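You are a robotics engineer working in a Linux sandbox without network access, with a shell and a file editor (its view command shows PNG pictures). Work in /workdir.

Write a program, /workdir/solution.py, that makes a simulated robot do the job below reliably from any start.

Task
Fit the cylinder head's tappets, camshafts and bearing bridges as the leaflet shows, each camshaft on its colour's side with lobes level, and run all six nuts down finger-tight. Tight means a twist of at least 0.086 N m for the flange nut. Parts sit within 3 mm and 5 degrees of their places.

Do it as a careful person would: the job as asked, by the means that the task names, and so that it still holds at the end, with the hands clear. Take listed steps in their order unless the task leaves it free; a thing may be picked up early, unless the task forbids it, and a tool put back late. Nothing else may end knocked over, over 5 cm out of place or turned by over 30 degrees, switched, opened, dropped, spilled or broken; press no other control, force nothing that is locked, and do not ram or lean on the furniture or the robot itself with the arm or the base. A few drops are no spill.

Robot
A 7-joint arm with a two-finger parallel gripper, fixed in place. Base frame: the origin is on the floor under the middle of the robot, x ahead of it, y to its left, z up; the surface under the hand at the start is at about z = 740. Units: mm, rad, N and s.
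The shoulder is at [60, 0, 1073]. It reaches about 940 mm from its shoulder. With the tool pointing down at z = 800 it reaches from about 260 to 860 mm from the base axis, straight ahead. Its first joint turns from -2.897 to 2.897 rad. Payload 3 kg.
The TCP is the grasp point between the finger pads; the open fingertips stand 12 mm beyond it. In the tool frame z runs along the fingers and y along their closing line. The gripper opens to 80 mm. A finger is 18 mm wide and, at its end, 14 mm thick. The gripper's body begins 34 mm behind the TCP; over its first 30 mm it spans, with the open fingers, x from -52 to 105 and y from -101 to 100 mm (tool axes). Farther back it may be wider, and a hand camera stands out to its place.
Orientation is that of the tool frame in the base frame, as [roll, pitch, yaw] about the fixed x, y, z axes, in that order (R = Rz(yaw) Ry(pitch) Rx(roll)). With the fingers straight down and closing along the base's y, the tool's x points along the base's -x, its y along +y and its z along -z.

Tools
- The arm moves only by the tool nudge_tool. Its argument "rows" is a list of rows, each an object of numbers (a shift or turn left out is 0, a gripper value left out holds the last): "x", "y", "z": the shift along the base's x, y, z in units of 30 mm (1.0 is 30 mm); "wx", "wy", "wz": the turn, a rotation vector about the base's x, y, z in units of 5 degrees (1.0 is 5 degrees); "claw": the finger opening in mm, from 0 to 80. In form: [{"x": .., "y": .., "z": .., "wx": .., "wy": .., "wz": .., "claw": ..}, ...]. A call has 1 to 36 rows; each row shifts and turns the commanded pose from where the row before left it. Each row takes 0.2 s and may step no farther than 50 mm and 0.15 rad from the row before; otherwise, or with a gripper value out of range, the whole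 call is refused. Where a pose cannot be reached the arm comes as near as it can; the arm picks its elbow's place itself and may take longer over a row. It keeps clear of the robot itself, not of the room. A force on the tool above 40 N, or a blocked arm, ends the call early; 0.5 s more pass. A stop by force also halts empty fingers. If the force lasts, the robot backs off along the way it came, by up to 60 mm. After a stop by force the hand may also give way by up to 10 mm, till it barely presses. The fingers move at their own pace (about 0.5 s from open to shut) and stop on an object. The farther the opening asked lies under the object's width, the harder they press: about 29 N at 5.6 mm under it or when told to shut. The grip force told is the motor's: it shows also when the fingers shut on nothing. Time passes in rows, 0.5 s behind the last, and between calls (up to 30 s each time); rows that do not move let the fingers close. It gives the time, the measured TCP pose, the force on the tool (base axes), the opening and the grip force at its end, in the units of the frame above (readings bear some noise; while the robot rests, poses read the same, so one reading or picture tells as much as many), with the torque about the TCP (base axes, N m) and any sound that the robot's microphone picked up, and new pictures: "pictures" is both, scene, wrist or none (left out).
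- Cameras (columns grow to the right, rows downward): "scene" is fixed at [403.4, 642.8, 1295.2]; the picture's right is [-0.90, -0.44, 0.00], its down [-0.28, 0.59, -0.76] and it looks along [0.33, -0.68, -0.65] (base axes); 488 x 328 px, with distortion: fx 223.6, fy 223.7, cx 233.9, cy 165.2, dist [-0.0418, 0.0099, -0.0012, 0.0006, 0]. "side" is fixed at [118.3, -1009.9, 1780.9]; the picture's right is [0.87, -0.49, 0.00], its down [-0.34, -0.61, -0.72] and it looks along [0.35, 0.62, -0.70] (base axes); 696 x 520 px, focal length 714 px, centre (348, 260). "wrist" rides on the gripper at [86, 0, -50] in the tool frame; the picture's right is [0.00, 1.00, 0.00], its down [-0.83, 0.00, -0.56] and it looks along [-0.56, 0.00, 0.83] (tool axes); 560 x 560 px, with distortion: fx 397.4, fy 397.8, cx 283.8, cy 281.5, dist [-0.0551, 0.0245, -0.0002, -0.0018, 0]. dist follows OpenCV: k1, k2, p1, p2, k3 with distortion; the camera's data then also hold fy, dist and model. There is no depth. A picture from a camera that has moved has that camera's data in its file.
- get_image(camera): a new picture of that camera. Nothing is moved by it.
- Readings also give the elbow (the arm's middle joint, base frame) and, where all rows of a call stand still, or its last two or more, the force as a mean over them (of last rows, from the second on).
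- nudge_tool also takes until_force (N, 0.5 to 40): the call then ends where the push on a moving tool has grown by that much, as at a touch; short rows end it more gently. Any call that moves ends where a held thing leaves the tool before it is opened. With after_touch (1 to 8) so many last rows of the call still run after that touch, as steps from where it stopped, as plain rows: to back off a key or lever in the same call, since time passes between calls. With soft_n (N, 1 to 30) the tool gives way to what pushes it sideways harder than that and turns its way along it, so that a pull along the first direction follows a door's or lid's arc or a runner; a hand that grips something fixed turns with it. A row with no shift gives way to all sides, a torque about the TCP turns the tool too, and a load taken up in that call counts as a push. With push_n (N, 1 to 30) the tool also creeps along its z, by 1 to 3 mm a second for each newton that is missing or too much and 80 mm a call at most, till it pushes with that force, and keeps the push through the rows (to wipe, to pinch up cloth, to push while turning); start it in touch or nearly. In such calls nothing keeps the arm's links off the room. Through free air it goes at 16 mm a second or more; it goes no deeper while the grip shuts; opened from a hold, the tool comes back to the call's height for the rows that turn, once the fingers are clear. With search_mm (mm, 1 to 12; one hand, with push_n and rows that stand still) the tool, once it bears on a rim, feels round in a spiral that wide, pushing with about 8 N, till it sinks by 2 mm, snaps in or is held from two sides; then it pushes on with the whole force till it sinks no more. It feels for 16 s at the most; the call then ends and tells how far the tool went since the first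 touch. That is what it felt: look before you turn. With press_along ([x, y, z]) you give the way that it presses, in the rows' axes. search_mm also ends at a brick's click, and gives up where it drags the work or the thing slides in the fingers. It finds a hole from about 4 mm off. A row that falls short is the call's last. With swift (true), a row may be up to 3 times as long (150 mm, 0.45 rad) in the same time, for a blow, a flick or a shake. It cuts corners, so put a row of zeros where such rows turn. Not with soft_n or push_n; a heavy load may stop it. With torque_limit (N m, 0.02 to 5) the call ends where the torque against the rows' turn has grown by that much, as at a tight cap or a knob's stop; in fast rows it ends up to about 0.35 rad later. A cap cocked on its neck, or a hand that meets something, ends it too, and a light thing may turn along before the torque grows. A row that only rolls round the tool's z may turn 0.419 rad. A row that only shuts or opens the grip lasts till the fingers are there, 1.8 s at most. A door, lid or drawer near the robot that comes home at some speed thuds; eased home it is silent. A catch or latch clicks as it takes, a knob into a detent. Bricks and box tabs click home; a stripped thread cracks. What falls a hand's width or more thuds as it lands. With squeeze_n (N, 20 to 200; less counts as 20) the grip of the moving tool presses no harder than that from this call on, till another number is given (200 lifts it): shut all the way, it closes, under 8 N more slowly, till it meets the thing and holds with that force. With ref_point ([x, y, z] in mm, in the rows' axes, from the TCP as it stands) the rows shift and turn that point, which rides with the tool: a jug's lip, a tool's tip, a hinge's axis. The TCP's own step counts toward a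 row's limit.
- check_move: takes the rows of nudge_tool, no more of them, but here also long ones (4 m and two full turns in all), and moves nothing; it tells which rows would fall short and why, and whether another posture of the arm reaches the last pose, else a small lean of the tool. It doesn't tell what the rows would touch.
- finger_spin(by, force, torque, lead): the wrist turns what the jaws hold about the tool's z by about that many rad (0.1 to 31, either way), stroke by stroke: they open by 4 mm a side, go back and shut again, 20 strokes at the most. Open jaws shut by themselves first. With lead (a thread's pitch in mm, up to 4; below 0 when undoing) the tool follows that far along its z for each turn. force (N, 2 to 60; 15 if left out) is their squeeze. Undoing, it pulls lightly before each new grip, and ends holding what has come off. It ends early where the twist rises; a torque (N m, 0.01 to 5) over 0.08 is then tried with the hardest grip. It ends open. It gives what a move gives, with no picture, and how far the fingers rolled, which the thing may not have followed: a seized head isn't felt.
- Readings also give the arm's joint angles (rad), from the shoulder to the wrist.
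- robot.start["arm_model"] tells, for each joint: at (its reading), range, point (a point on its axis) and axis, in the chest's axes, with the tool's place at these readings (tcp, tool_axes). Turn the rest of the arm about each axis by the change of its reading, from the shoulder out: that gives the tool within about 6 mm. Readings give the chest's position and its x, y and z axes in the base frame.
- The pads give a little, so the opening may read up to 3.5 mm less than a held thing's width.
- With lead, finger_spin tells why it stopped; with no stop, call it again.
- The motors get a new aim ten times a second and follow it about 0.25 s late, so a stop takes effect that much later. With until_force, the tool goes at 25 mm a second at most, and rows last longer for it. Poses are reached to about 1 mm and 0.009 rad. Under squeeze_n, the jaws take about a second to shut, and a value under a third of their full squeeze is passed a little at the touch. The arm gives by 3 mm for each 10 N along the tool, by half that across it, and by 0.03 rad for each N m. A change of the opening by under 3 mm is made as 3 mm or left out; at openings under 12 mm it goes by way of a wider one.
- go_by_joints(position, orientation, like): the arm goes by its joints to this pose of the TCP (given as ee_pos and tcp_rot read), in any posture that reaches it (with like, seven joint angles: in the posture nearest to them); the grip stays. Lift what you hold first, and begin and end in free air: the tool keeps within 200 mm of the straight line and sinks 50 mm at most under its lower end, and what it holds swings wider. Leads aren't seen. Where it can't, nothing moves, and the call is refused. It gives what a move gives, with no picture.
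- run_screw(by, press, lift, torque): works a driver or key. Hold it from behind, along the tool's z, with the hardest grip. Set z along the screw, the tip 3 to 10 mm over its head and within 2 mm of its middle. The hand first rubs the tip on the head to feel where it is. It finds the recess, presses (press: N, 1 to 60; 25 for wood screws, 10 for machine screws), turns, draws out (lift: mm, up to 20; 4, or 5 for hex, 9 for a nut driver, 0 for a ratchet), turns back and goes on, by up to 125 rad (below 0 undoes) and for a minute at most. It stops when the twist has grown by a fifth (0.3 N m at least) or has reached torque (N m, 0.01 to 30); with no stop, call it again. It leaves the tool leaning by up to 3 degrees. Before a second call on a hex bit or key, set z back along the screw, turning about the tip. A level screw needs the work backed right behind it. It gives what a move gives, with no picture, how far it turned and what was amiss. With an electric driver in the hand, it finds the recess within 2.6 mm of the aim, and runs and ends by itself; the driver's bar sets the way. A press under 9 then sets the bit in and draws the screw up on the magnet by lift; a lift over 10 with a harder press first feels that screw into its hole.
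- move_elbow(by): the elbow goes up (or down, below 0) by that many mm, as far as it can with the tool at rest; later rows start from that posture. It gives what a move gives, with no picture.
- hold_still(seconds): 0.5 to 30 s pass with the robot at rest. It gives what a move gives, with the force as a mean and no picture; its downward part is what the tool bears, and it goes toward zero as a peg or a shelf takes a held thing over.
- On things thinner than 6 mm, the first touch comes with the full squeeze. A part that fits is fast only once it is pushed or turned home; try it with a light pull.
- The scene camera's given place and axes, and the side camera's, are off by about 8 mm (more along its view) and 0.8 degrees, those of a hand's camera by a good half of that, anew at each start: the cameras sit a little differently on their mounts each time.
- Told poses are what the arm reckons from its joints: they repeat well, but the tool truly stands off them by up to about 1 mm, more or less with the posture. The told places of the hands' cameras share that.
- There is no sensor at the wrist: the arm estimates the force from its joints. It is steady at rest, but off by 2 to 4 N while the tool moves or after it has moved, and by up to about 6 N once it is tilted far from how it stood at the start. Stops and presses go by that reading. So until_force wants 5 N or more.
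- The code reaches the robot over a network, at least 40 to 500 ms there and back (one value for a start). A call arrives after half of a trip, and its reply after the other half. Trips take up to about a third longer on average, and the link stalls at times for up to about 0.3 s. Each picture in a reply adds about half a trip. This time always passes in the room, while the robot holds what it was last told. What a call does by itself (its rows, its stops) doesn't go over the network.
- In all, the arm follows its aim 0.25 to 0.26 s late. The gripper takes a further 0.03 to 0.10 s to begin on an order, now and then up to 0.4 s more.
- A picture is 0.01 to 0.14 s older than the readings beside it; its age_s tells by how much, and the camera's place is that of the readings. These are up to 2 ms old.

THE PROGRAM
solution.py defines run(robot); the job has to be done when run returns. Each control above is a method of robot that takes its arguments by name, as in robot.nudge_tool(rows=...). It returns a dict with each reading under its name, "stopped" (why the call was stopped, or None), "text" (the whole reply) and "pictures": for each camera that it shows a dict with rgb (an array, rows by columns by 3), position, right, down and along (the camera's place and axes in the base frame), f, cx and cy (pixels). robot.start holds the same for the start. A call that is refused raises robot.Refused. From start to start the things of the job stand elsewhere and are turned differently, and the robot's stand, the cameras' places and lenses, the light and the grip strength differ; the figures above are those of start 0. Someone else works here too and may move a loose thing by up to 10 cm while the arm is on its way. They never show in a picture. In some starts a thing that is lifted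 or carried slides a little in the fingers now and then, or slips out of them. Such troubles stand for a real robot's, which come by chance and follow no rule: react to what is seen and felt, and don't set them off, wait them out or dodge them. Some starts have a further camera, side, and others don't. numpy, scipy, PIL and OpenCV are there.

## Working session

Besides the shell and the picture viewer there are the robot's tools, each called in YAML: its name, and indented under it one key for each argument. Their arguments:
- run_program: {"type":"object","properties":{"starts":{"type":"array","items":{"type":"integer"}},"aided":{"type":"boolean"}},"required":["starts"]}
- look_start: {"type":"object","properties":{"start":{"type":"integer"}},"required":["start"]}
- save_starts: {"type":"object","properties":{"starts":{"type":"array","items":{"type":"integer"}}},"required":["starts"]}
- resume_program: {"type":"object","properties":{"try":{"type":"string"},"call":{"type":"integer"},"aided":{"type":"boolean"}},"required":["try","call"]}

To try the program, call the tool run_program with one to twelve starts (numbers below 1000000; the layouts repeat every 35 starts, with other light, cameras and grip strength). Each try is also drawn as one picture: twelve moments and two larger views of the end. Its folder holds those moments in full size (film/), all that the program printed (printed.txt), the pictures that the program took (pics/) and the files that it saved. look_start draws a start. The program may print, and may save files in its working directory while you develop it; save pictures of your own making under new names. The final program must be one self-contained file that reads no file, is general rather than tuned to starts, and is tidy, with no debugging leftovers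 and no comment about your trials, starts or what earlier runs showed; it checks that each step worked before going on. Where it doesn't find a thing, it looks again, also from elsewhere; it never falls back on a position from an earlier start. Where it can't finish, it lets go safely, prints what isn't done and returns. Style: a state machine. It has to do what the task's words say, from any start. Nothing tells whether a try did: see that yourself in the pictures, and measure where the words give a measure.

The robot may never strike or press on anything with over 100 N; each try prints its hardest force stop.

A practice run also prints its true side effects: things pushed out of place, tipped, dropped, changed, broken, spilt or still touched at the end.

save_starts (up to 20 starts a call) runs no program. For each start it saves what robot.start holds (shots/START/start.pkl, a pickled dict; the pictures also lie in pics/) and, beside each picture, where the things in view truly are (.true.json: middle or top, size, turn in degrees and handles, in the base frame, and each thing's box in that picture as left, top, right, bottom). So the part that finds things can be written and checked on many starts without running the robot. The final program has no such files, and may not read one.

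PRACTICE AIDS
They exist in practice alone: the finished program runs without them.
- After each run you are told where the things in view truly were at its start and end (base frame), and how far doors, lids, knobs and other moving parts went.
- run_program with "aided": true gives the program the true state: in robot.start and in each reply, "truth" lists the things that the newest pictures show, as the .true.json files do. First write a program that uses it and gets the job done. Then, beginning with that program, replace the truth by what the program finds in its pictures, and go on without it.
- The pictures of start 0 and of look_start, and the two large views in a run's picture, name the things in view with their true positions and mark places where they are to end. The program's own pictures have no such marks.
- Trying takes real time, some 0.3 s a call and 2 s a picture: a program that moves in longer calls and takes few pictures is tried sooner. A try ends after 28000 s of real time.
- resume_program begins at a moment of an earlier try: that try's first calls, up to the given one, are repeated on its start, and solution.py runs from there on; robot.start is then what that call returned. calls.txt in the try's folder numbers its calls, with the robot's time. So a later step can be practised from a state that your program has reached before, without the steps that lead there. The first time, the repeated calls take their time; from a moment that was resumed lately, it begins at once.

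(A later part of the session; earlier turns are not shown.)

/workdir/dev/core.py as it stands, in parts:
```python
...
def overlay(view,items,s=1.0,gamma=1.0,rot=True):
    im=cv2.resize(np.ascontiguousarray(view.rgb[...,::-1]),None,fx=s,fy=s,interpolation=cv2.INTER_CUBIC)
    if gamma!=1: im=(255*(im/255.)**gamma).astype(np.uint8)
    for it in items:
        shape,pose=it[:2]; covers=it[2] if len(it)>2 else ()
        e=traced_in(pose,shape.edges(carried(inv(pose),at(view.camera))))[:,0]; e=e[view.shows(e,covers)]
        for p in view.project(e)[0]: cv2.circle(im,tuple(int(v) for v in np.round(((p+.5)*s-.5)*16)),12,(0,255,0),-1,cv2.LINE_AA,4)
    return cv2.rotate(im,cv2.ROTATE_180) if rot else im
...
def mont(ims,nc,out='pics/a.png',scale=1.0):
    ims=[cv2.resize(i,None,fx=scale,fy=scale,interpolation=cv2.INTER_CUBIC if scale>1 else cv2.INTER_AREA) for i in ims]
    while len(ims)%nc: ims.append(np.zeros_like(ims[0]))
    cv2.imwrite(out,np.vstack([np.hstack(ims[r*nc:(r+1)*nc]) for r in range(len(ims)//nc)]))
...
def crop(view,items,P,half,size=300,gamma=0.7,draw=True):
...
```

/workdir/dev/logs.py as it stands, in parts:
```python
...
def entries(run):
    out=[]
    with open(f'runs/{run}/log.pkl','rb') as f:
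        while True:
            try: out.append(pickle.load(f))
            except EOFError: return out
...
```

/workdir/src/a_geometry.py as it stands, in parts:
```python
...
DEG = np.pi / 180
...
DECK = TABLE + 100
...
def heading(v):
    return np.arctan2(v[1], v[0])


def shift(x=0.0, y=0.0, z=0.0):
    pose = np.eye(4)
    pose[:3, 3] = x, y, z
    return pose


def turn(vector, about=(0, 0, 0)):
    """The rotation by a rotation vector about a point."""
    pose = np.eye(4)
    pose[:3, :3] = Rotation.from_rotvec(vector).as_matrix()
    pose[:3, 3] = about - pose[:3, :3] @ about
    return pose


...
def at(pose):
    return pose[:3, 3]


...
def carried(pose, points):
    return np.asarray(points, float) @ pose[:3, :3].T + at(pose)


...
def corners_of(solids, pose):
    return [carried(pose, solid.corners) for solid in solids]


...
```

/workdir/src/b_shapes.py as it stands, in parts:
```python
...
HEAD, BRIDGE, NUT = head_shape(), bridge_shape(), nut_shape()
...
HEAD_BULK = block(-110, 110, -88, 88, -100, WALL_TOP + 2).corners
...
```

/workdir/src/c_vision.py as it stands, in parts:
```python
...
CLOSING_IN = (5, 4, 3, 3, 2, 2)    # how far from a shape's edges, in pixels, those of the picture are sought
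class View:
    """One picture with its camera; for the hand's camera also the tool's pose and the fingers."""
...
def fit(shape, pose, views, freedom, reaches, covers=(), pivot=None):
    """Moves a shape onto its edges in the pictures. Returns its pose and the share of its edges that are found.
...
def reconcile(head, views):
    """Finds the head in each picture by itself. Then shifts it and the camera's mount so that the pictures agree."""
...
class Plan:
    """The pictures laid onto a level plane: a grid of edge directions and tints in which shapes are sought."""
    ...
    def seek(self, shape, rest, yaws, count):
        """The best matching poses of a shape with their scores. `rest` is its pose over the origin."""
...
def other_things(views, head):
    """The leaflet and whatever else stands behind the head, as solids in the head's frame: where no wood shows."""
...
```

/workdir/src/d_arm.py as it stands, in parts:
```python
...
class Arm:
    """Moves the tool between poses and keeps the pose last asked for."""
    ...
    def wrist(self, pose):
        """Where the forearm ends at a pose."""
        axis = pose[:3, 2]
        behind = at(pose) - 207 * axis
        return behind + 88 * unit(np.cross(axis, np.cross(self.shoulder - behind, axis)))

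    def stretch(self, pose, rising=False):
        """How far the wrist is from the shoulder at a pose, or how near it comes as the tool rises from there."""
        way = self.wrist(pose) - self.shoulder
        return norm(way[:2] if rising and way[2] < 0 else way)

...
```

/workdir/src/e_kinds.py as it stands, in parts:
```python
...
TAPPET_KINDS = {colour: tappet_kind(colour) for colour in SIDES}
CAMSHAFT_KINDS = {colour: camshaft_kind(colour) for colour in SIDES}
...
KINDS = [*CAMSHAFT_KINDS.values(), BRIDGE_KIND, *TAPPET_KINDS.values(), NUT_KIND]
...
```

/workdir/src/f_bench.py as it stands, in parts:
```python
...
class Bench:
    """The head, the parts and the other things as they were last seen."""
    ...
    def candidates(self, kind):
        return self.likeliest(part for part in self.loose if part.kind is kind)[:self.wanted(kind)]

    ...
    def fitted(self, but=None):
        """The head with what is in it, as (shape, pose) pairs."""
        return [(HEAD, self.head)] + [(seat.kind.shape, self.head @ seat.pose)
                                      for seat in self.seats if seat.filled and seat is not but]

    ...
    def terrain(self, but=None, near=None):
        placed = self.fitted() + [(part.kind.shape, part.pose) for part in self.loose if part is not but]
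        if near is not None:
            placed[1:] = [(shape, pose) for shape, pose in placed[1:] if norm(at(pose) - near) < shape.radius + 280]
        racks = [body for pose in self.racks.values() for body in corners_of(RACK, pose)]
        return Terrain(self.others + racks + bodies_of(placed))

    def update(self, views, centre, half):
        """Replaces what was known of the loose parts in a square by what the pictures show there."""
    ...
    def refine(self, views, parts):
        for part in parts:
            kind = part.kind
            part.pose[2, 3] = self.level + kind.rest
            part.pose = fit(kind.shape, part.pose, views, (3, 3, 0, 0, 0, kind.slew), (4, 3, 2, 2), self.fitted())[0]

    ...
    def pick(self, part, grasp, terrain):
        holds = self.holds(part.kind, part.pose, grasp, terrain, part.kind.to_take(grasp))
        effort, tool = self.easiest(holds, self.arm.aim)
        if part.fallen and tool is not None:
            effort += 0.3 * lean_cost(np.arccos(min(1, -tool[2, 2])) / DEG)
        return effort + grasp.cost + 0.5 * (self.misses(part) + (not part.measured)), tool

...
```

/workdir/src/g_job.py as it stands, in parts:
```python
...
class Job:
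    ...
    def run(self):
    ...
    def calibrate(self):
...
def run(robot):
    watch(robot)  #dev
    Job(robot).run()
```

```bash
cd /workdir && cat > dev/fin.py <<'E'
from core import *
import glob
def pictures(run):
    calls={int(l.split()[0]):float(l.split()[1]) for l in open(f'runs/{run}/calls.txt') if l.split()[0].isdigit()}
    ts=[t for l in open(f'runs/{run}/calls.txt') if 'get_image' in l for t in [float(l.split()[1])]]
    fs=[f for f in sorted(glob.glob(f'runs/{run}/pics/*wrist.json')) if not f.endswith('000_wrist.json')]
    out=[]
    for t,f in zip(ts,fs):
        p=json.load(open(f)); p['file']=f[:-4]+'png'; p['t']=t; out.append(p)
    assert len(ts)==len(fs),(len(ts),len(fs))
    return out
def view_of(p,opening=80,corr=np.eye(4)):
    p=dict(p); p['rgb']=cv2.imread(p['file'])[...,::-1].copy(); return View(p,opening,corr)
class R: pass
def surveyed(run):
    P=pictures(run); s=int(run.split('start')[1])%35
    r=R(); r.start=pickle.load(open(f'shots/{s}/start.pkl','rb')); arm=Arm(r)
    v=view_of(P[0]); H=pickle.load(open('dev/lay.pkl','rb'))[0][s]
    head=Plan([v],at(H),260,3).seek(HEAD,shift(z=DECK),np.arange(0,360,6)*DEG,1)[0][1]
    hv=[view_of(p) for p in P[1:6]]; b=Bench(arm,head)
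    b.head,corr=calibrate(reconcile(head,hv),[],hv,CLOSING_IN)
    views=[view_of(p,80,corr) for p in P[6:12]]
    b.others=corners_of(other_things(hv+views,b.head),b.head); b.update(views,at(b.head),540)
    marks=[(k.shape,p.pose) for k in TAPPET_KINDS.values() for p in b.candidates(k)]
    b.head,corr=calibrate(b.head,marks,hv+views,(6,*CLOSING_IN,2,1.5)); b.refine(views,b.loose)
    return b,corr,P,views
def have(b):
    for k in KINDS: print(k.name,' '.join(f'{at(inv(b.head)@p.pose)[:2].round()}{p.score:.2f}' for p in b.loose if p.kind is k))
E
cat > dev/t_f1.py <<'E'
from fin import *
b,corr,P,views=surveyed(sys.argv[1]); have(b)
k=CAMSHAFT_KINDS['red']
for p in b.candidates(k):
    t=b.terrain(but=p)
    print([(round(b.pick(p,g,t)[0],1),round(b.arm.stretch(p.pose@g.tool))) for g in k.grasps if g.use=='fit'])
print([round(p['t']) for p in P[:14]])
E
python3 dev/t_f1.py 035_start450; grep have runs/036_start450/notes.txt | head -6 | cut -c1-150
```

```text
blue camshaft [356.  16.]0.80
red camshaft [361.  90.]0.84
bridge [-389. -126.]1.55 [-280.  -94.]1.53 [-140.  -81.]1.47
blue tappet [-429.  -13.]1.60 [-234.  223.]1.60 [-257.   47.]1.56 [-151.   62.]1.53
red tappet [-373.    1.]1.63 [-292.  233.]1.60 [-269.  153.]1.59 [-218.   -7.]1.54
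nut [ 348. -106.]1.36 [ 279. -115.]1.35 [206. -68.]1.32 [ 249. -172.]1.27 [ 155. -188.]1.26 [  99. -168.]1.23
[(inf, 748), (inf, 757), (inf, 733), (inf, 743), (inf, 764), (inf, 773), (inf, 720), (inf, 729), (inf, 780), (inf, 789), (inf, 707), (inf, 718), (inf, 798), (inf, 806)]
[17, 21, 24, 28, 31, 34, 42, 45, 50, 53, 56, 59, 93, 101]
58   have blue camshaft 1 [356.  16.]0.81
58   have red camshaft 1 [361.  90.]0.85
58   have bridge 3 [-389. -126.]1.55 [-280.  -94.]1.54 [-141.  -80.]1.47
58   have blue tappet 4 [-429.  -13.]1.60 [-234.  223.]1.60 [-257.   47.]1.57 [-152.   62.]1.53
58   have red tappet 4 [-374.    1.]1.63 [-292.  233.]1.60 [-270.  153.]1.60 [-218.   -7.]1.52
58   have nut 6 [ 348. -106.]1.37 [ 279. -116.]1.35 [206. -68.]1.34 [ 249. -172.]1.27 [ 155. -188.]1.27 [  99. -168.]1.24
```

save_starts:
  starts: [450,452,462,483]

```text
shots/450: start.pkl, pics/000_scene.true.json, pics/000_wrist.true.json, pics/000_side.true.json
shots/452: start.pkl, pics/000_scene.true.json, pics/000_wrist.true.json, pics/000_side.true.json
shots/462: start.pkl, pics/000_scene.true.json, pics/000_wrist.true.json, pics/000_side.true.json
shots/483: start.pkl, pics/000_scene.true.json, pics/000_wrist.true.json, pics/000_side.true.json
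```

```bash
cd /workdir && python3 - <<'E'
import pickle,numpy as np
for s in (30,450,28,483,32,452,7,462):
    st=pickle.load(open(f'shots/{s}/start.pkl','rb')); print(s,st['chest position'],st['arm_model']['point'][0],st['ee_pos'])
E
sed -i "s/s=int(run.split('start')\[1\])%35/s=int(run.split('start')[1])/; s/\[0\]\[s\]/[0][s%35]/" dev/fin.py; python3 dev/t_f1.py 035_start450 | tail -2; grep -E " (move|peek q|down|grip) " runs/036_start450/notes.txt | grep -A4 "move red cam" | cut -c1-120
```

```text
30 [-0.0, -0.1, 1073.1] [60.0, 0.0, 0.0] [393.6, -96.9, 1091.3]
450 [-0.0, -0.0, 1072.7] [60.0, 0.0, 0.0] [338.5, 347.2, 1075.6]
28 [0.1, -0.1, 1072.8] [60.0, 0.0, 0.0] [531.0, 63.4, 1078.6]
483 [-0.1, -0.1, 1072.9] [60.0, 0.0, 0.0] [439.8, 173.9, 1062.5]
32 [-0.1, 0.1, 1073.0] [60.0, 0.0, 0.0] [441.1, 188.7, 1076.7]
452 [0.0, -0.1, 1073.0] [60.0, 0.0, 0.0] [195.0, 419.2, 1108.2]
7 [-0.0, 0.1, 1073.2] [60.0, 0.0, 0.0] [403.1, 78.2, 1089.2]
462 [0.1, -0.1, 1073.1] [60.0, 0.0, 0.0] [338.6, 436.4, 1118.8]
[(inf, 748), (inf, 757), (inf, 733), (inf, 743), (inf, 764), (inf, 773), (inf, 720), (inf, 729), (inf, 780), (inf, 789), (inf, 707), (inf, 717), (inf, 798), (inf, 806)]
[17, 21, 24, 28, 31, 34, 42, 45, 50, 53, 56, 59, 93, 101]
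385 move red camshaft [361.   89.7 -58.3] fit c1.1 [131.2  -0.   -0. ] -> [  0. -40.  24.] [-180.   -0.   -0.]
396 down 0.00 [0.9 1.1 0.7][-0.3  0.1 -0.1]
398 grip 37.60 23.20
422 move bridge [-389.  -126.3  -89. ] fit c1.3 [-157.4   -0.     0. ] -> [ 0.  0. 35.] [90. -0.  0.]
432 down 0.00 [-0.9  2.2  0.1][-0.3  0.1 -0.2]
```

```bash
cd /workdir && cat > dev/t_f2.py <<'E'
from fin import *
b,corr,P,views=surveyed(sys.argv[1])
blinds=[carried(b.head,HEAD_BULK)]
ims=[]
for k in CAMSHAFT_KINDS.values():
    p=b.candidates(k)[0]; print(k.name, heading((inv(b.head)@p.pose)[:,0])/DEG, p.score)
    for flip in (0,1):
        pose=p.pose@turn(flip*np.pi*Z)
        plan=Plan(views,(*at(p.pose)[:2],b.level+k.rest+k.face),200,k.step,blinds)
        s=plan.seek(k.shape,shift(z=b.level+k.rest),heading(pose[:,0])+np.arange(-4,5,2)*DEG,1)[0]
        f,q=fit(k.shape,s[1],views,(3,3,0,0,0,k.slew),(4,3,2,2),b.fitted())
        print('   ',round(heading((inv(b.head)@f)[:,0])/DEG), at(inv(b.head)@f).round(), 'score %.2f q %.2f'%(s[0],q))
items=[(p.kind.shape,p.pose) for p in b.loose if p.kind.rolls_in_seat]
mont([overlay(v,items) for v in views[:2]],2,scale=0.8)
E
python3 dev/t_f2.py 035_start450
```

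```text
blue camshaft -3.7086278060009565 0.8007057
    -4 [356.  16. -58.] score 0.82 q 0.68
    176 [356.  16. -58.] score 0.80 q 0.56
red camshaft 176.14404244504647 0.8444758
    176 [361.  90. -58.] score 0.85 q 0.63
    -4 [361.  90. -58.] score 0.86 q 0.71
```

View /workdir/pics/a.png

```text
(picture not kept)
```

```bash
cd /workdir && cat dev/logs.py && ls runs/*/log.pkl | wc -l && ls -d runs/*/pics | wc -l; df -h . | tail -1
```

```text
from core import *
SH={s.name:s for s in [HEAD,BRIDGE,NUT,*TAPPETS.values(),*CAMSHAFTS.values()]}
def entries(run):
    out=[]
    with open(f'runs/{run}/log.pkl','rb') as f:
        while True:
            try: out.append(pickle.load(f))
            except EOFError: return out
def view_of(e):
    rgb=cv2.imdecode(np.frombuffer(e['jpg'],np.uint8),1)[...,::-1].copy(); T=e['told']
    v=View(dict(rgb=rgb,f=e['focal'][0],fy=e['focal'][1],cx=e['centre'][0],cy=e['centre'][1],dist=e['lens'],position=at(T),right=T[:3,0],down=T[:3,1],along=T[:3,2]),e['opening'],inv(T)@e['camera'])
    return v
def items_of(e): return [(SH[n],p) for n,p in e['items']]
94
111
/dev/vda        252G   11G   71G  13% /
```

```bash
cd /workdir && cat > dev/t_flip.py <<'E'
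from logs import *
import glob
H,TR=pickle.load(open('dev/lay.pkl','rb'))
data=[]
for f in sorted(glob.glob('runs/*/log.pkl')):
    run=f.split('/')[1]
    if int(run[:3])<8: continue
    try: E=entries(run)
    except Exception: continue
    S=[e for e in E if e['tag']=='survey']
    if not S or 'head' not in S[0]: continue
    head=S[0]['head']; cams=[(n,p) for n,p in S[0]['items'] if 'camshaft' in n and at(inv(head)@p)[0]>200 and abs(at(inv(head)@p)[1]-70)<120]
    peeks=[e for e in E if e['tag']=='peek' and 'camshaft' in e['items'][0][0] and abs(at(e['items'][0][1])[2]-781.7)<4]
    data.append((run,S,cams,peeks))
pickle.dump(data,open('/tmp/flip.pkl','wb'))
print(len(data), sum(len(d[3]) for d in data))
for run,S,cams,peeks in data:
    for n,p in cams:
        y=heading((inv(S[0]['head'])@p)[:,0])/DEG
        if abs(y)>40: print(run,n,round(y))
E
python3 dev/t_flip.py; cat > dev/t_flip2.py <<'E'
from logs import *
data=pickle.load(open('/tmp/flip.pkl','rb'))
ims=[]
for run,S,cams,peeks in data[::11][:4]:
    n,p=cams[0]
    for e in S[:2]:
        v=view_of(e); ims.append(crop(v,[],carried(p,(-115,0,0)),45,220,draw=False))
for run,S,cams,peeks in [d for d in data if d[3]][::9][:4]:
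    ims.append(cv2.resize(overlay(view_of(peeks[0]),[]),(220,220),interpolation=cv2.INTER_AREA))
mont(ims,4)
E
python3 dev/t_flip2.py
```

```text
Traceback (most recent call last):
  File "/workdir/dev/t_flip.py", line 10, in <module>
    S=[e for e in E if e['tag']=='survey']
                       ~^^^^^^^
KeyError: 'tag'
Traceback (most recent call last):
  File "/workdir/dev/t_flip2.py", line 2, in <module>
    data=pickle.load(open('/tmp/flip.pkl','rb'))
                     ~~~~^^^^^^^^^^^^^^^^^^^^^^
FileNotFoundError: [Errno 2] No such file or directory: '/tmp/flip.pkl'
```

View /workdir/pics/a.png

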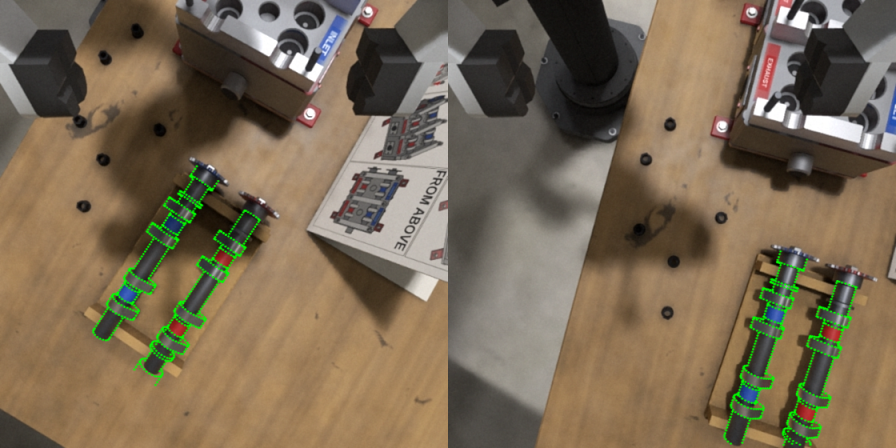

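```bash
cd /workdir && sed -i "s/except Exception: continue/except Exception: continue\n    E=[e for e in E if isinstance(e,dict) and 'tag' in e and 'jpg' in e]/" dev/t_flip.py && python3 dev/t_flip.py && python3 dev/t_flip2.py
```

```text
81 149
023_start430 blue camshaft 180
029_start10 blue camshaft 180
031_start10 blue camshaft 180
032_start25 red camshaft 177
032_start25 blue camshaft 177
```

View /workdir/pics/a.png

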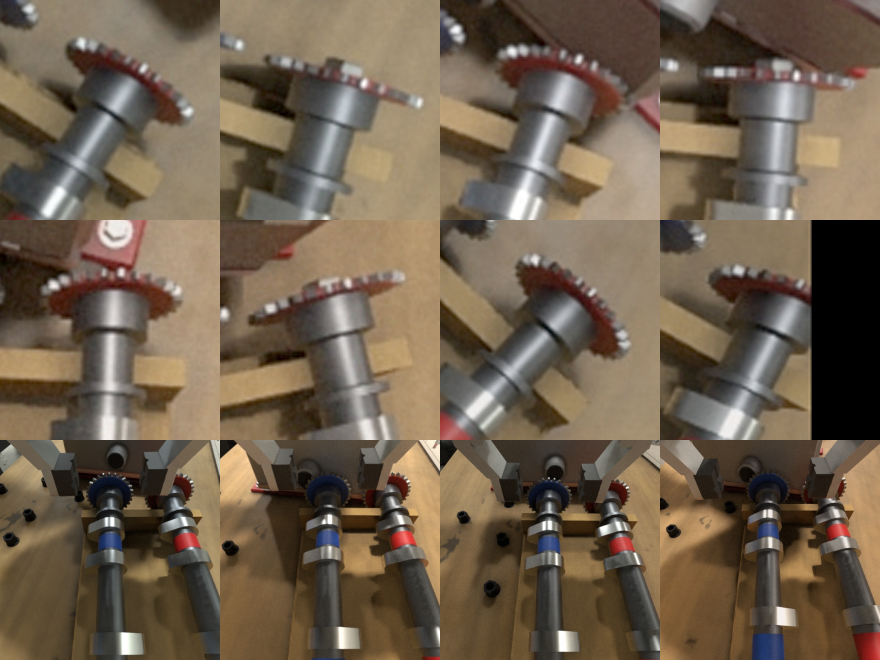

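```bash
cd /workdir && ls && ls src dev && wc -l src/*.py
```

```text
all.txt
build.py
dev
ev
n
old
pics
rep
runs
shots
solution.py
src
start0
dev:
base0.py
collect.py
core.py
ed.py
fin.py
fithead.py
fitnut.py
fitparts.py
handview.py
heads0.pkl
hooks.py
lay.pkl
log67.pkl
logs.py
mk_resume.py
mont.py
ortho.py
par13.pkl
replay.py
t_b1.py
t_bias.py
t_boss.py
t_cal.py
t_cal2.py
t_cr.py
t_det.py
t_det2.py
t_f1.py
t_f2.py
t_flip.py
t_flip2.py
t_foc.py
t_hand.py
t_head.py
t_ins.py
t_lay.py
t_leaf.py
t_ledge.py
t_lens.py
t_lobe.py
t_lv.py
t_map.py
t_mv.py
t_nv.py
t_plan.py
t_rim.py
t_roll.py
t_sp.py
t_st.py
t_str.py
t_stuck.py
t_sw.py
t_ud.py
t_vp.py
t_x.py
t_z.py
tr.py
tri.py
v.py
vis0.py
x_cam.py
x_drop.py
x_drop2.py
x_esc.py
x_near.py
x_res.py
x_tip.py
x_wb.py

src:
a_geometry.py
b_shapes.py
c_vision.py
d_arm.py
e_kinds.py
f_bench.py
g_job.py
   170 src/a_geometry.py
   166 src/b_shapes.py
   361 src/c_vision.py
   272 src/d_arm.py
   259 src/e_kinds.py
   370 src/f_bench.py
   533 src/g_job.py
  2131 total
```

```bash
cd /workdir && cat src/a_geometry.py src/b_shapes.py
```

```text
"""Fits a cylinder head's tappets, camshafts, bearing bridges and nuts.

Units are mm, rad, N and s. Poses are 4 x 4 matrices. In the head's frame x runs along the
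camshafts away from the sprockets, y towards the inlet side and z up from the deck.
"""
from contextlib import suppress
from dataclasses import dataclass, field
from enum import Enum, auto
from functools import cache
from itertools import islice, product

import cv2
import numpy as np
from numpy.linalg import inv, norm
from scipy import ndimage, optimize, signal
from scipy.spatial import ConvexHull
from scipy.spatial.transform import Rotation

X, Y, Z = np.eye(3)
DEG = np.pi / 180
TABLE = 740.0
DECK = TABLE + 100


# ---------------------------------------------------------------- geometry

def unit(v):
    return v / (norm(v, axis=-1, keepdims=True) + 1e-12)


def wrap(angle, period=2 * np.pi):
    return (angle + period / 2) % period - period / 2


def heading(v):
    return np.arctan2(v[1], v[0])


def shift(x=0.0, y=0.0, z=0.0):
    pose = np.eye(4)
    pose[:3, 3] = x, y, z
    return pose


def turn(vector, about=(0, 0, 0)):
    """The rotation by a rotation vector about a point."""
    pose = np.eye(4)
    pose[:3, :3] = Rotation.from_rotvec(vector).as_matrix()
    pose[:3, 3] = about - pose[:3, :3] @ about
    return pose


def turn_of(pose):
    return Rotation.from_matrix(pose[:3, :3]).as_rotvec()


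def at(pose):
    return pose[:3, 3]


def alike(pose, other, distance, angle):
    return norm(at(pose) - at(other)) < distance and norm(turn_of(pose @ inv(other))) < angle


def carried(pose, points):
    return np.asarray(points, float) @ pose[:3, :3].T + at(pose)


def frame(position, x_axis, y_axis, z_axis):
    axes = Rotation.from_matrix(np.array([x_axis, y_axis, z_axis], float).T)
    return shift(*position) @ turn(axes.as_rotvec())


def flat(x, y, z, yaw):
    return shift(x, y, z) @ turn(yaw * Z)


def ring(radius, x=0.0, y=0.0, corners=48):
    angles = np.arange(corners) * 2 * np.pi / corners
    return np.c_[x + radius * np.cos(angles), y + radius * np.sin(angles)]


def oblong(x0, x1, y0, y1):
    return np.array([[x0, y0], [x1, y0], [x1, y1], [x0, y1]], float)


def hull(*outlines):
    points = np.concatenate(outlines)
    return points[ConvexHull(points).vertices]


def lifted(outline, z):
    return np.c_[outline, np.full(len(outline), float(z))]


def trace(corners, pitch, closed=True):
    """Points with their tangents along a polyline, as an array of n x 2 x 3."""
    corners = np.r_[corners, corners[:1]] if closed else np.asarray(corners)
    sides = np.diff(corners, axis=0)
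    ends = np.cumsum(norm(sides, axis=1))
    count = max(2, int(ends[-1] / pitch))
    runs = (np.arange(count) + 0.5) * ends[-1] / count
    side = np.searchsorted(ends, runs)
    tangents = unit(sides[side])
    return np.stack([corners[side + 1] - tangents * (ends[side] - runs)[:, None], tangents], 1)


def traced_in(pose, curve):
    return np.stack([carried(pose, curve[:, 0]), curve[:, 1] @ pose[:3, :3].T], 1)


class Prism:
    """A convex outline (anticlockwise) drawn out from z0 to z1 of its own frame."""

    def __init__(self, outline, z0, z1, pose=np.eye(4)):
        self.outline, self.z0, self.z1, self.pose = outline, z0, z1, pose
        self.corners = carried(pose, np.r_[lifted(outline, z0), lifted(outline, z1)])
        self.inverse = inv(pose)
        self.faces = self.outward(outline)
        coarse = outline[::1 + len(outline) // 25]
        sides = self.outward(coarse)
        self.normals = np.r_[lifted(sides, 0), [Z, -Z]]
        self.offsets = np.r_[(sides * coarse).sum(1), z1, -z0]

    @staticmethod
    def outward(outline):
        sides = np.roll(outline, -1, 0) - outline
        return unit(np.c_[sides[:, 1], -sides[:, 0]])

    def rim(self, z, pitch):
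        return traced_in(self.pose, trace(lifted(self.outline, z), pitch))

    def flanks(self, eye, pitch):
        """The lines along the prism that bound it as seen from the eye."""
        facing = (self.faces * (carried(self.inverse, eye)[:2] - self.outline)).sum(1) > 0
        lines = [trace([[*corner, self.z0 + 0.7], [*corner, self.z1 - 0.7]], pitch, False)
                 for corner in self.outline[facing != np.roll(facing, 1)]]
        return [traced_in(self.pose, line) for line in lines]

    def hides(self, points, eye, grown=-0.2):
        points, eye = carried(self.inverse, points), carried(self.inverse, eye)
        room = self.offsets + grown - points @ self.normals.T
        rate = (eye - points) @ self.normals.T
        rate[np.abs(rate) < 1e-9] = 1e-9
        enters = np.where(rate < 0, room / rate, 0).max(1)
        leaves = np.where(rate > 0, room / rate, 1).min(1)
        return leaves > np.maximum(enters, 0)


def block(x0, x1, y0, y1, z0, z1):
    return Prism(oblong(x0, x1, y0, y1), z0, z1)


def corners_of(solids, pose):
    return [carried(pose, solid.corners) for solid in solids]


def skin(solids, pitch):
    """Points all over the surfaces of solids."""
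    points = []
    for solid in solids:
        rim = np.r_[trace(lifted(solid.outline, 0), pitch)[:, 0, :2], solid.outline[::1 + len(solid.outline) // 9]]
        layers = [lifted(rim, z) for z in np.linspace(solid.z0, solid.z1, 2 + int((solid.z1 - solid.z0) / pitch))]
        grid = np.mgrid[tuple(slice(low, high, pitch) for low, high in zip(rim.min(0), rim.max(0)))].reshape(2, -1).T
        inside = grid[np.all(grid @ solid.normals[:-2, :2].T < solid.offsets[:-2], 1)]
        layers += [lifted(inside, solid.z0), lifted(inside, solid.z1)]
        points.append(carried(solid.pose, np.concatenate(layers)))
    return np.concatenate(points)


# ---------------------------------------------------------------- the things' shapes

class Shape:
    """A thing's solids, the edges that show on it and spots of known tint, in its own frame.

    `rounds` are solids whose flanks show. `sides` are (normal, curves) pairs: the edges that show instead
    when that side faces the eye.
    """

    def __init__(self, name, solids, curves, rounds=(), spots=None, pitch=2.0, sides=()):
        self.name, self.solids, self.rounds, self.pitch, self.sides = name, solids, rounds, pitch, sides
        self.curves = np.concatenate(curves)
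        self.spots = spots or {}
        self.corners = np.concatenate([solid.corners for solid in solids])
        self.radius = norm(self.corners, axis=1).max()
        self.skin = skin(solids, 8)

    def hides(self, points, eye, grown=-0.2):
        return np.any([solid.hides(points, eye, grown) for solid in self.solids], 0)

    def edges(self, eye):
        flanks = [line for solid in self.rounds for line in solid.flanks(eye, self.pitch)]
        sides = [curve for normal, curves in self.sides if normal @ unit(eye) > 0.6 for curve in curves]
        edges = np.concatenate((sides or [self.curves]) + flanks)
        return edges[~self.hides(edges[:, 0], eye)]


@dataclass(eq=False)
class Stance:
    """A way in which a shape may come to lie: its pose over its support, and spots of known tint on and round it."""
    shape: Shape
    pose: np.ndarray
    yaws: range
    spots: dict


def circle(radius, z, pitch, x=0.0, y=0.0):
    return trace(lifted(ring(radius, x, y), z), pitch)


def dots(radius, z, x=0.0, y=0.0):
    return lifted(ring(radius, x, y, 10), z)


def lattice(xs, ys, zs):
    return np.array(list(product(xs, ys, zs)), float)


WALLS = (-100, 0, 100)
WALL_TOP = 24
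BORES = (-69, -31, 31, 69)
SIDES = {'blue': 40, 'red': -40}
STUDS = (-69, 69)
STUD_TOP = 55.5
BUCKET = {'blue': 16.0, 'red': 14.0}
ALONG_X, ALONG_Y = frame((0, 0, 0), Y, Z, X), frame((0, 0, 0), Z, X, Y)


def head_shape():
    studs = [Prism(ring(3.95, x, y), WALL_TOP, STUD_TOP) for x in WALLS for y in STUDS]
    walls = [block(x - 9, x + 9, y0, y1, 0, WALL_TOP)
             for x in WALLS for y0, y1 in ((-81, -51), (-29, 29), (51, 81))]
    saddles = [block(x - 9, x + 9, -51, 51, 0, 13) for x in WALLS]
    body = [block(-111, 111, -85, 85, -100, -1.2), block(109, 135, -14, 14, -58, -29),
            block(-100, 100, -92, 92, -80, -25), block(-112, 112, -88, 88, -100, -78),
            block(-110, -72, -116, 116, -100, -90), block(72, 110, -116, 116, -100, -90)]
    curves = [wall.rim(WALL_TOP, 7) for wall in walls]
    curves += [circle(11.2, 0, 4, x) for x in (-50, 50)]
    spots = {'dark': []}
    for colour, y in SIDES.items():
        curves += [circle(BUCKET[colour] + 0.5, -1.1, 4, x, y) for x in BORES]
        spots['dark'] += [dots(8, 0, x, y) for x in BORES]
        label = np.sign(y) * 73.45
        curves += [trace(lifted(oblong(x - 34, x + 34, label - 7.5, label + 7.5), 0.3), 6) for x in (-50, 50)]
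        spots[colour] = [np.array([[x, label + dy, 0] for x in (-78, -72, -28, -22, 22, 28, 72, 78)
                                   for dy in (-4, 4)])]
    return Shape('head', studs + walls + saddles + body, curves, studs, spots, 4)


def tappet_shape(colour):
    radius = BUCKET[colour]
    body = Prism(ring(radius), -13, 13)
    curves = [circle(6, 13.3, 1.5), circle(radius - 2.7, 13.3, 1.8)] + [circle(radius, z, 3) for z in (-1.7, 1.3)]
    curves += [circle(radius - 0.15, z, 3) for z in (-12.85, 12.85)]
    spots = {colour: [dots(3.5, 13.3)], 'grey': [dots(radius - 4.8, 13.3)]}
    return Shape(colour + ' tappet', [body], curves, [body], spots, 3)


def camshaft_shape(colour):
    def length(outline, x0, x1):
        return Prism(outline, x0, x1, ALONG_X)

    shaft = length(ring(11), -111.3, 112.5)
    collar, hub = length(ring(16), -88.6, -85), length(ring(16), -128, -111.3)
    sprocket = length(ring(28.5), -132, -127)
    lobes = [length(hull(ring(15), ring(7, np.sign(x) * 16, 0, 24)), x - 6, x + 6) for x in BORES]
    curves = [solid.rim(end, 4) for solid in lobes + [collar] for end in (solid.z0, solid.z1)]
    curves += [hub.rim(hub.z1, 4), shaft.rim(shaft.z1, 4)]
    curves += [traced_in(ALONG_X, circle(11.1, x, 4)) for x in (-58, -42, 42, 58)]
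    spots = {colour: [carried(ALONG_X, dots(11.2, x)) for x in (-54, -50, -46, 46, 50, 54)]}
    return Shape(colour + ' camshaft', [shaft, collar, hub, sprocket] + lobes, curves,
                 [shaft, hub] + lobes, spots, 3.5)


def bridge_shape():
    body = Prism(hull(ring(9, 0, -71, 32), ring(9, 0, 71, 32)), -11, 11)
    top, base = ([body.rim(z, 3)] + [circle(4.6, z, 1.2, 0, y) for y in STUDS] for z in (11, -11))
    base[0] = base[0][np.abs(np.abs(base[0][:, 0, 1]) - SIDES['blue']) > 11.2]
    notches = [ring(11.2, y, -11, 24)[12::-1] for y in sorted(SIDES.values())]
    base += [trace([(-9, *lip), (9, *lip)], 0.8, False) for notch in notches for lip in notch[::12]]
    sides = [(Z, top), (-Z, base)]
    profile = np.concatenate([[(-80, 11), (-80, -11)], *notches, [(80, -11), (80, 11)]])
    for side in (-1, 1):
        lines = [np.c_[side * 9.0 * (np.abs(line[:, 0]) < 75), line] for line in [profile] + notches]
        sides.append((side * X, [trace(line, 2, False) for line in lines]))
    spots = {'grey': [lattice((-5, 5), range(-60, 61, 10), [11])]}
    return Shape('bridge', [body], top, (), spots, sides=sides)


def band_shape():
    """One of the two coloured bands of a camshaft."""
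    shaft = Prism(ring(11), -13, 13, ALONG_Y)
    return Shape('band', [shaft], [traced_in(ALONG_Y, circle(11.1, y, 2)) for y in (-8, 8)], [shaft])


def eye_shape():
    """One of the two ends of a bridge, round its hole."""
    end = np.r_[[(-9, 14)], ring(9, 0, -2, 16)[8:], [(9, -2), (9, 14)]]
    curves = [trace(lifted(end, 11), 2, False), circle(4.6, 11, 1.5)]
    return Shape('eye', [Prism(end, -11, 11)], curves)


def butt_shape():
    """One of the two ends of a bridge that lies on its side."""
    end = np.roll(oblong(-11, 11, -11, 18), 1, 0)
    return Shape('butt', [Prism(end, -9, 9)], [trace(lifted(end, 9), 2, False)])


def nut_shape():
    hexagon, flange = Prism(ring(7.55, corners=6), -4.5, 6), Prism(ring(8.45), -6, -4.5)
    curves = [hexagon.rim(6, 1.2), circle(4.25, 6, 1.5), flange.rim(-6, 1.5)]
    spots = {'dark': [dots(5.5, 6), dots(2, 6)], 'wood': [dots(15, -6)]}
    return Shape('nut', [hexagon, flange], curves, [hexagon], spots, 1.5)


def hand_shape(opening):
    half = opening / 2
    fingers = [Prism(hull(oblong(s * half, s * (half + 14), -9, 12), oblong(s * (half + 8), s * (half + 27), -40, -34)),
                     -9.5, 9.5, ALONG_X) for s in (-1, 1)]
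    body = [Prism(hull(oblong(-40, -34, -21, 21), oblong(-105, -85, -32, 32)), -102, 102, ALONG_Y),
            Prism(hull([(-51, 96), (-68, 121), (-93, 104), (-76, 78)]), -22, 22, ALONG_Y),
            Prism(hull([(-68, 90), (-82, 96), (-114, 35), (-98, 30)]), -8, 8, ALONG_Y),
            block(-53, -28, -22, 22, -92, -44)]
    wrist = [Prism(hull(ring(46, corners=12), oblong(-38, 38, -118, 0)), -160, -104),
             Prism(ring(52, corners=12), -270, -160)]
    return fingers, body, wrist


HEAD, BRIDGE, NUT = head_shape(), bridge_shape(), nut_shape()
BAND, EYE, BUTT = band_shape(), eye_shape(), butt_shape()
TAPPETS = {colour: tappet_shape(colour) for colour in SIDES}
CAMSHAFTS = {colour: camshaft_shape(colour) for colour in SIDES}
HEAD_BULK = block(-110, 110, -88, 88, -100, WALL_TOP + 2).corners
RACK = [block(-114, 112, -26, 26, -42, -30)] + [block(x - 8, x + 8, -26, 26, -42, -1) for x in (-101, 100)]
```

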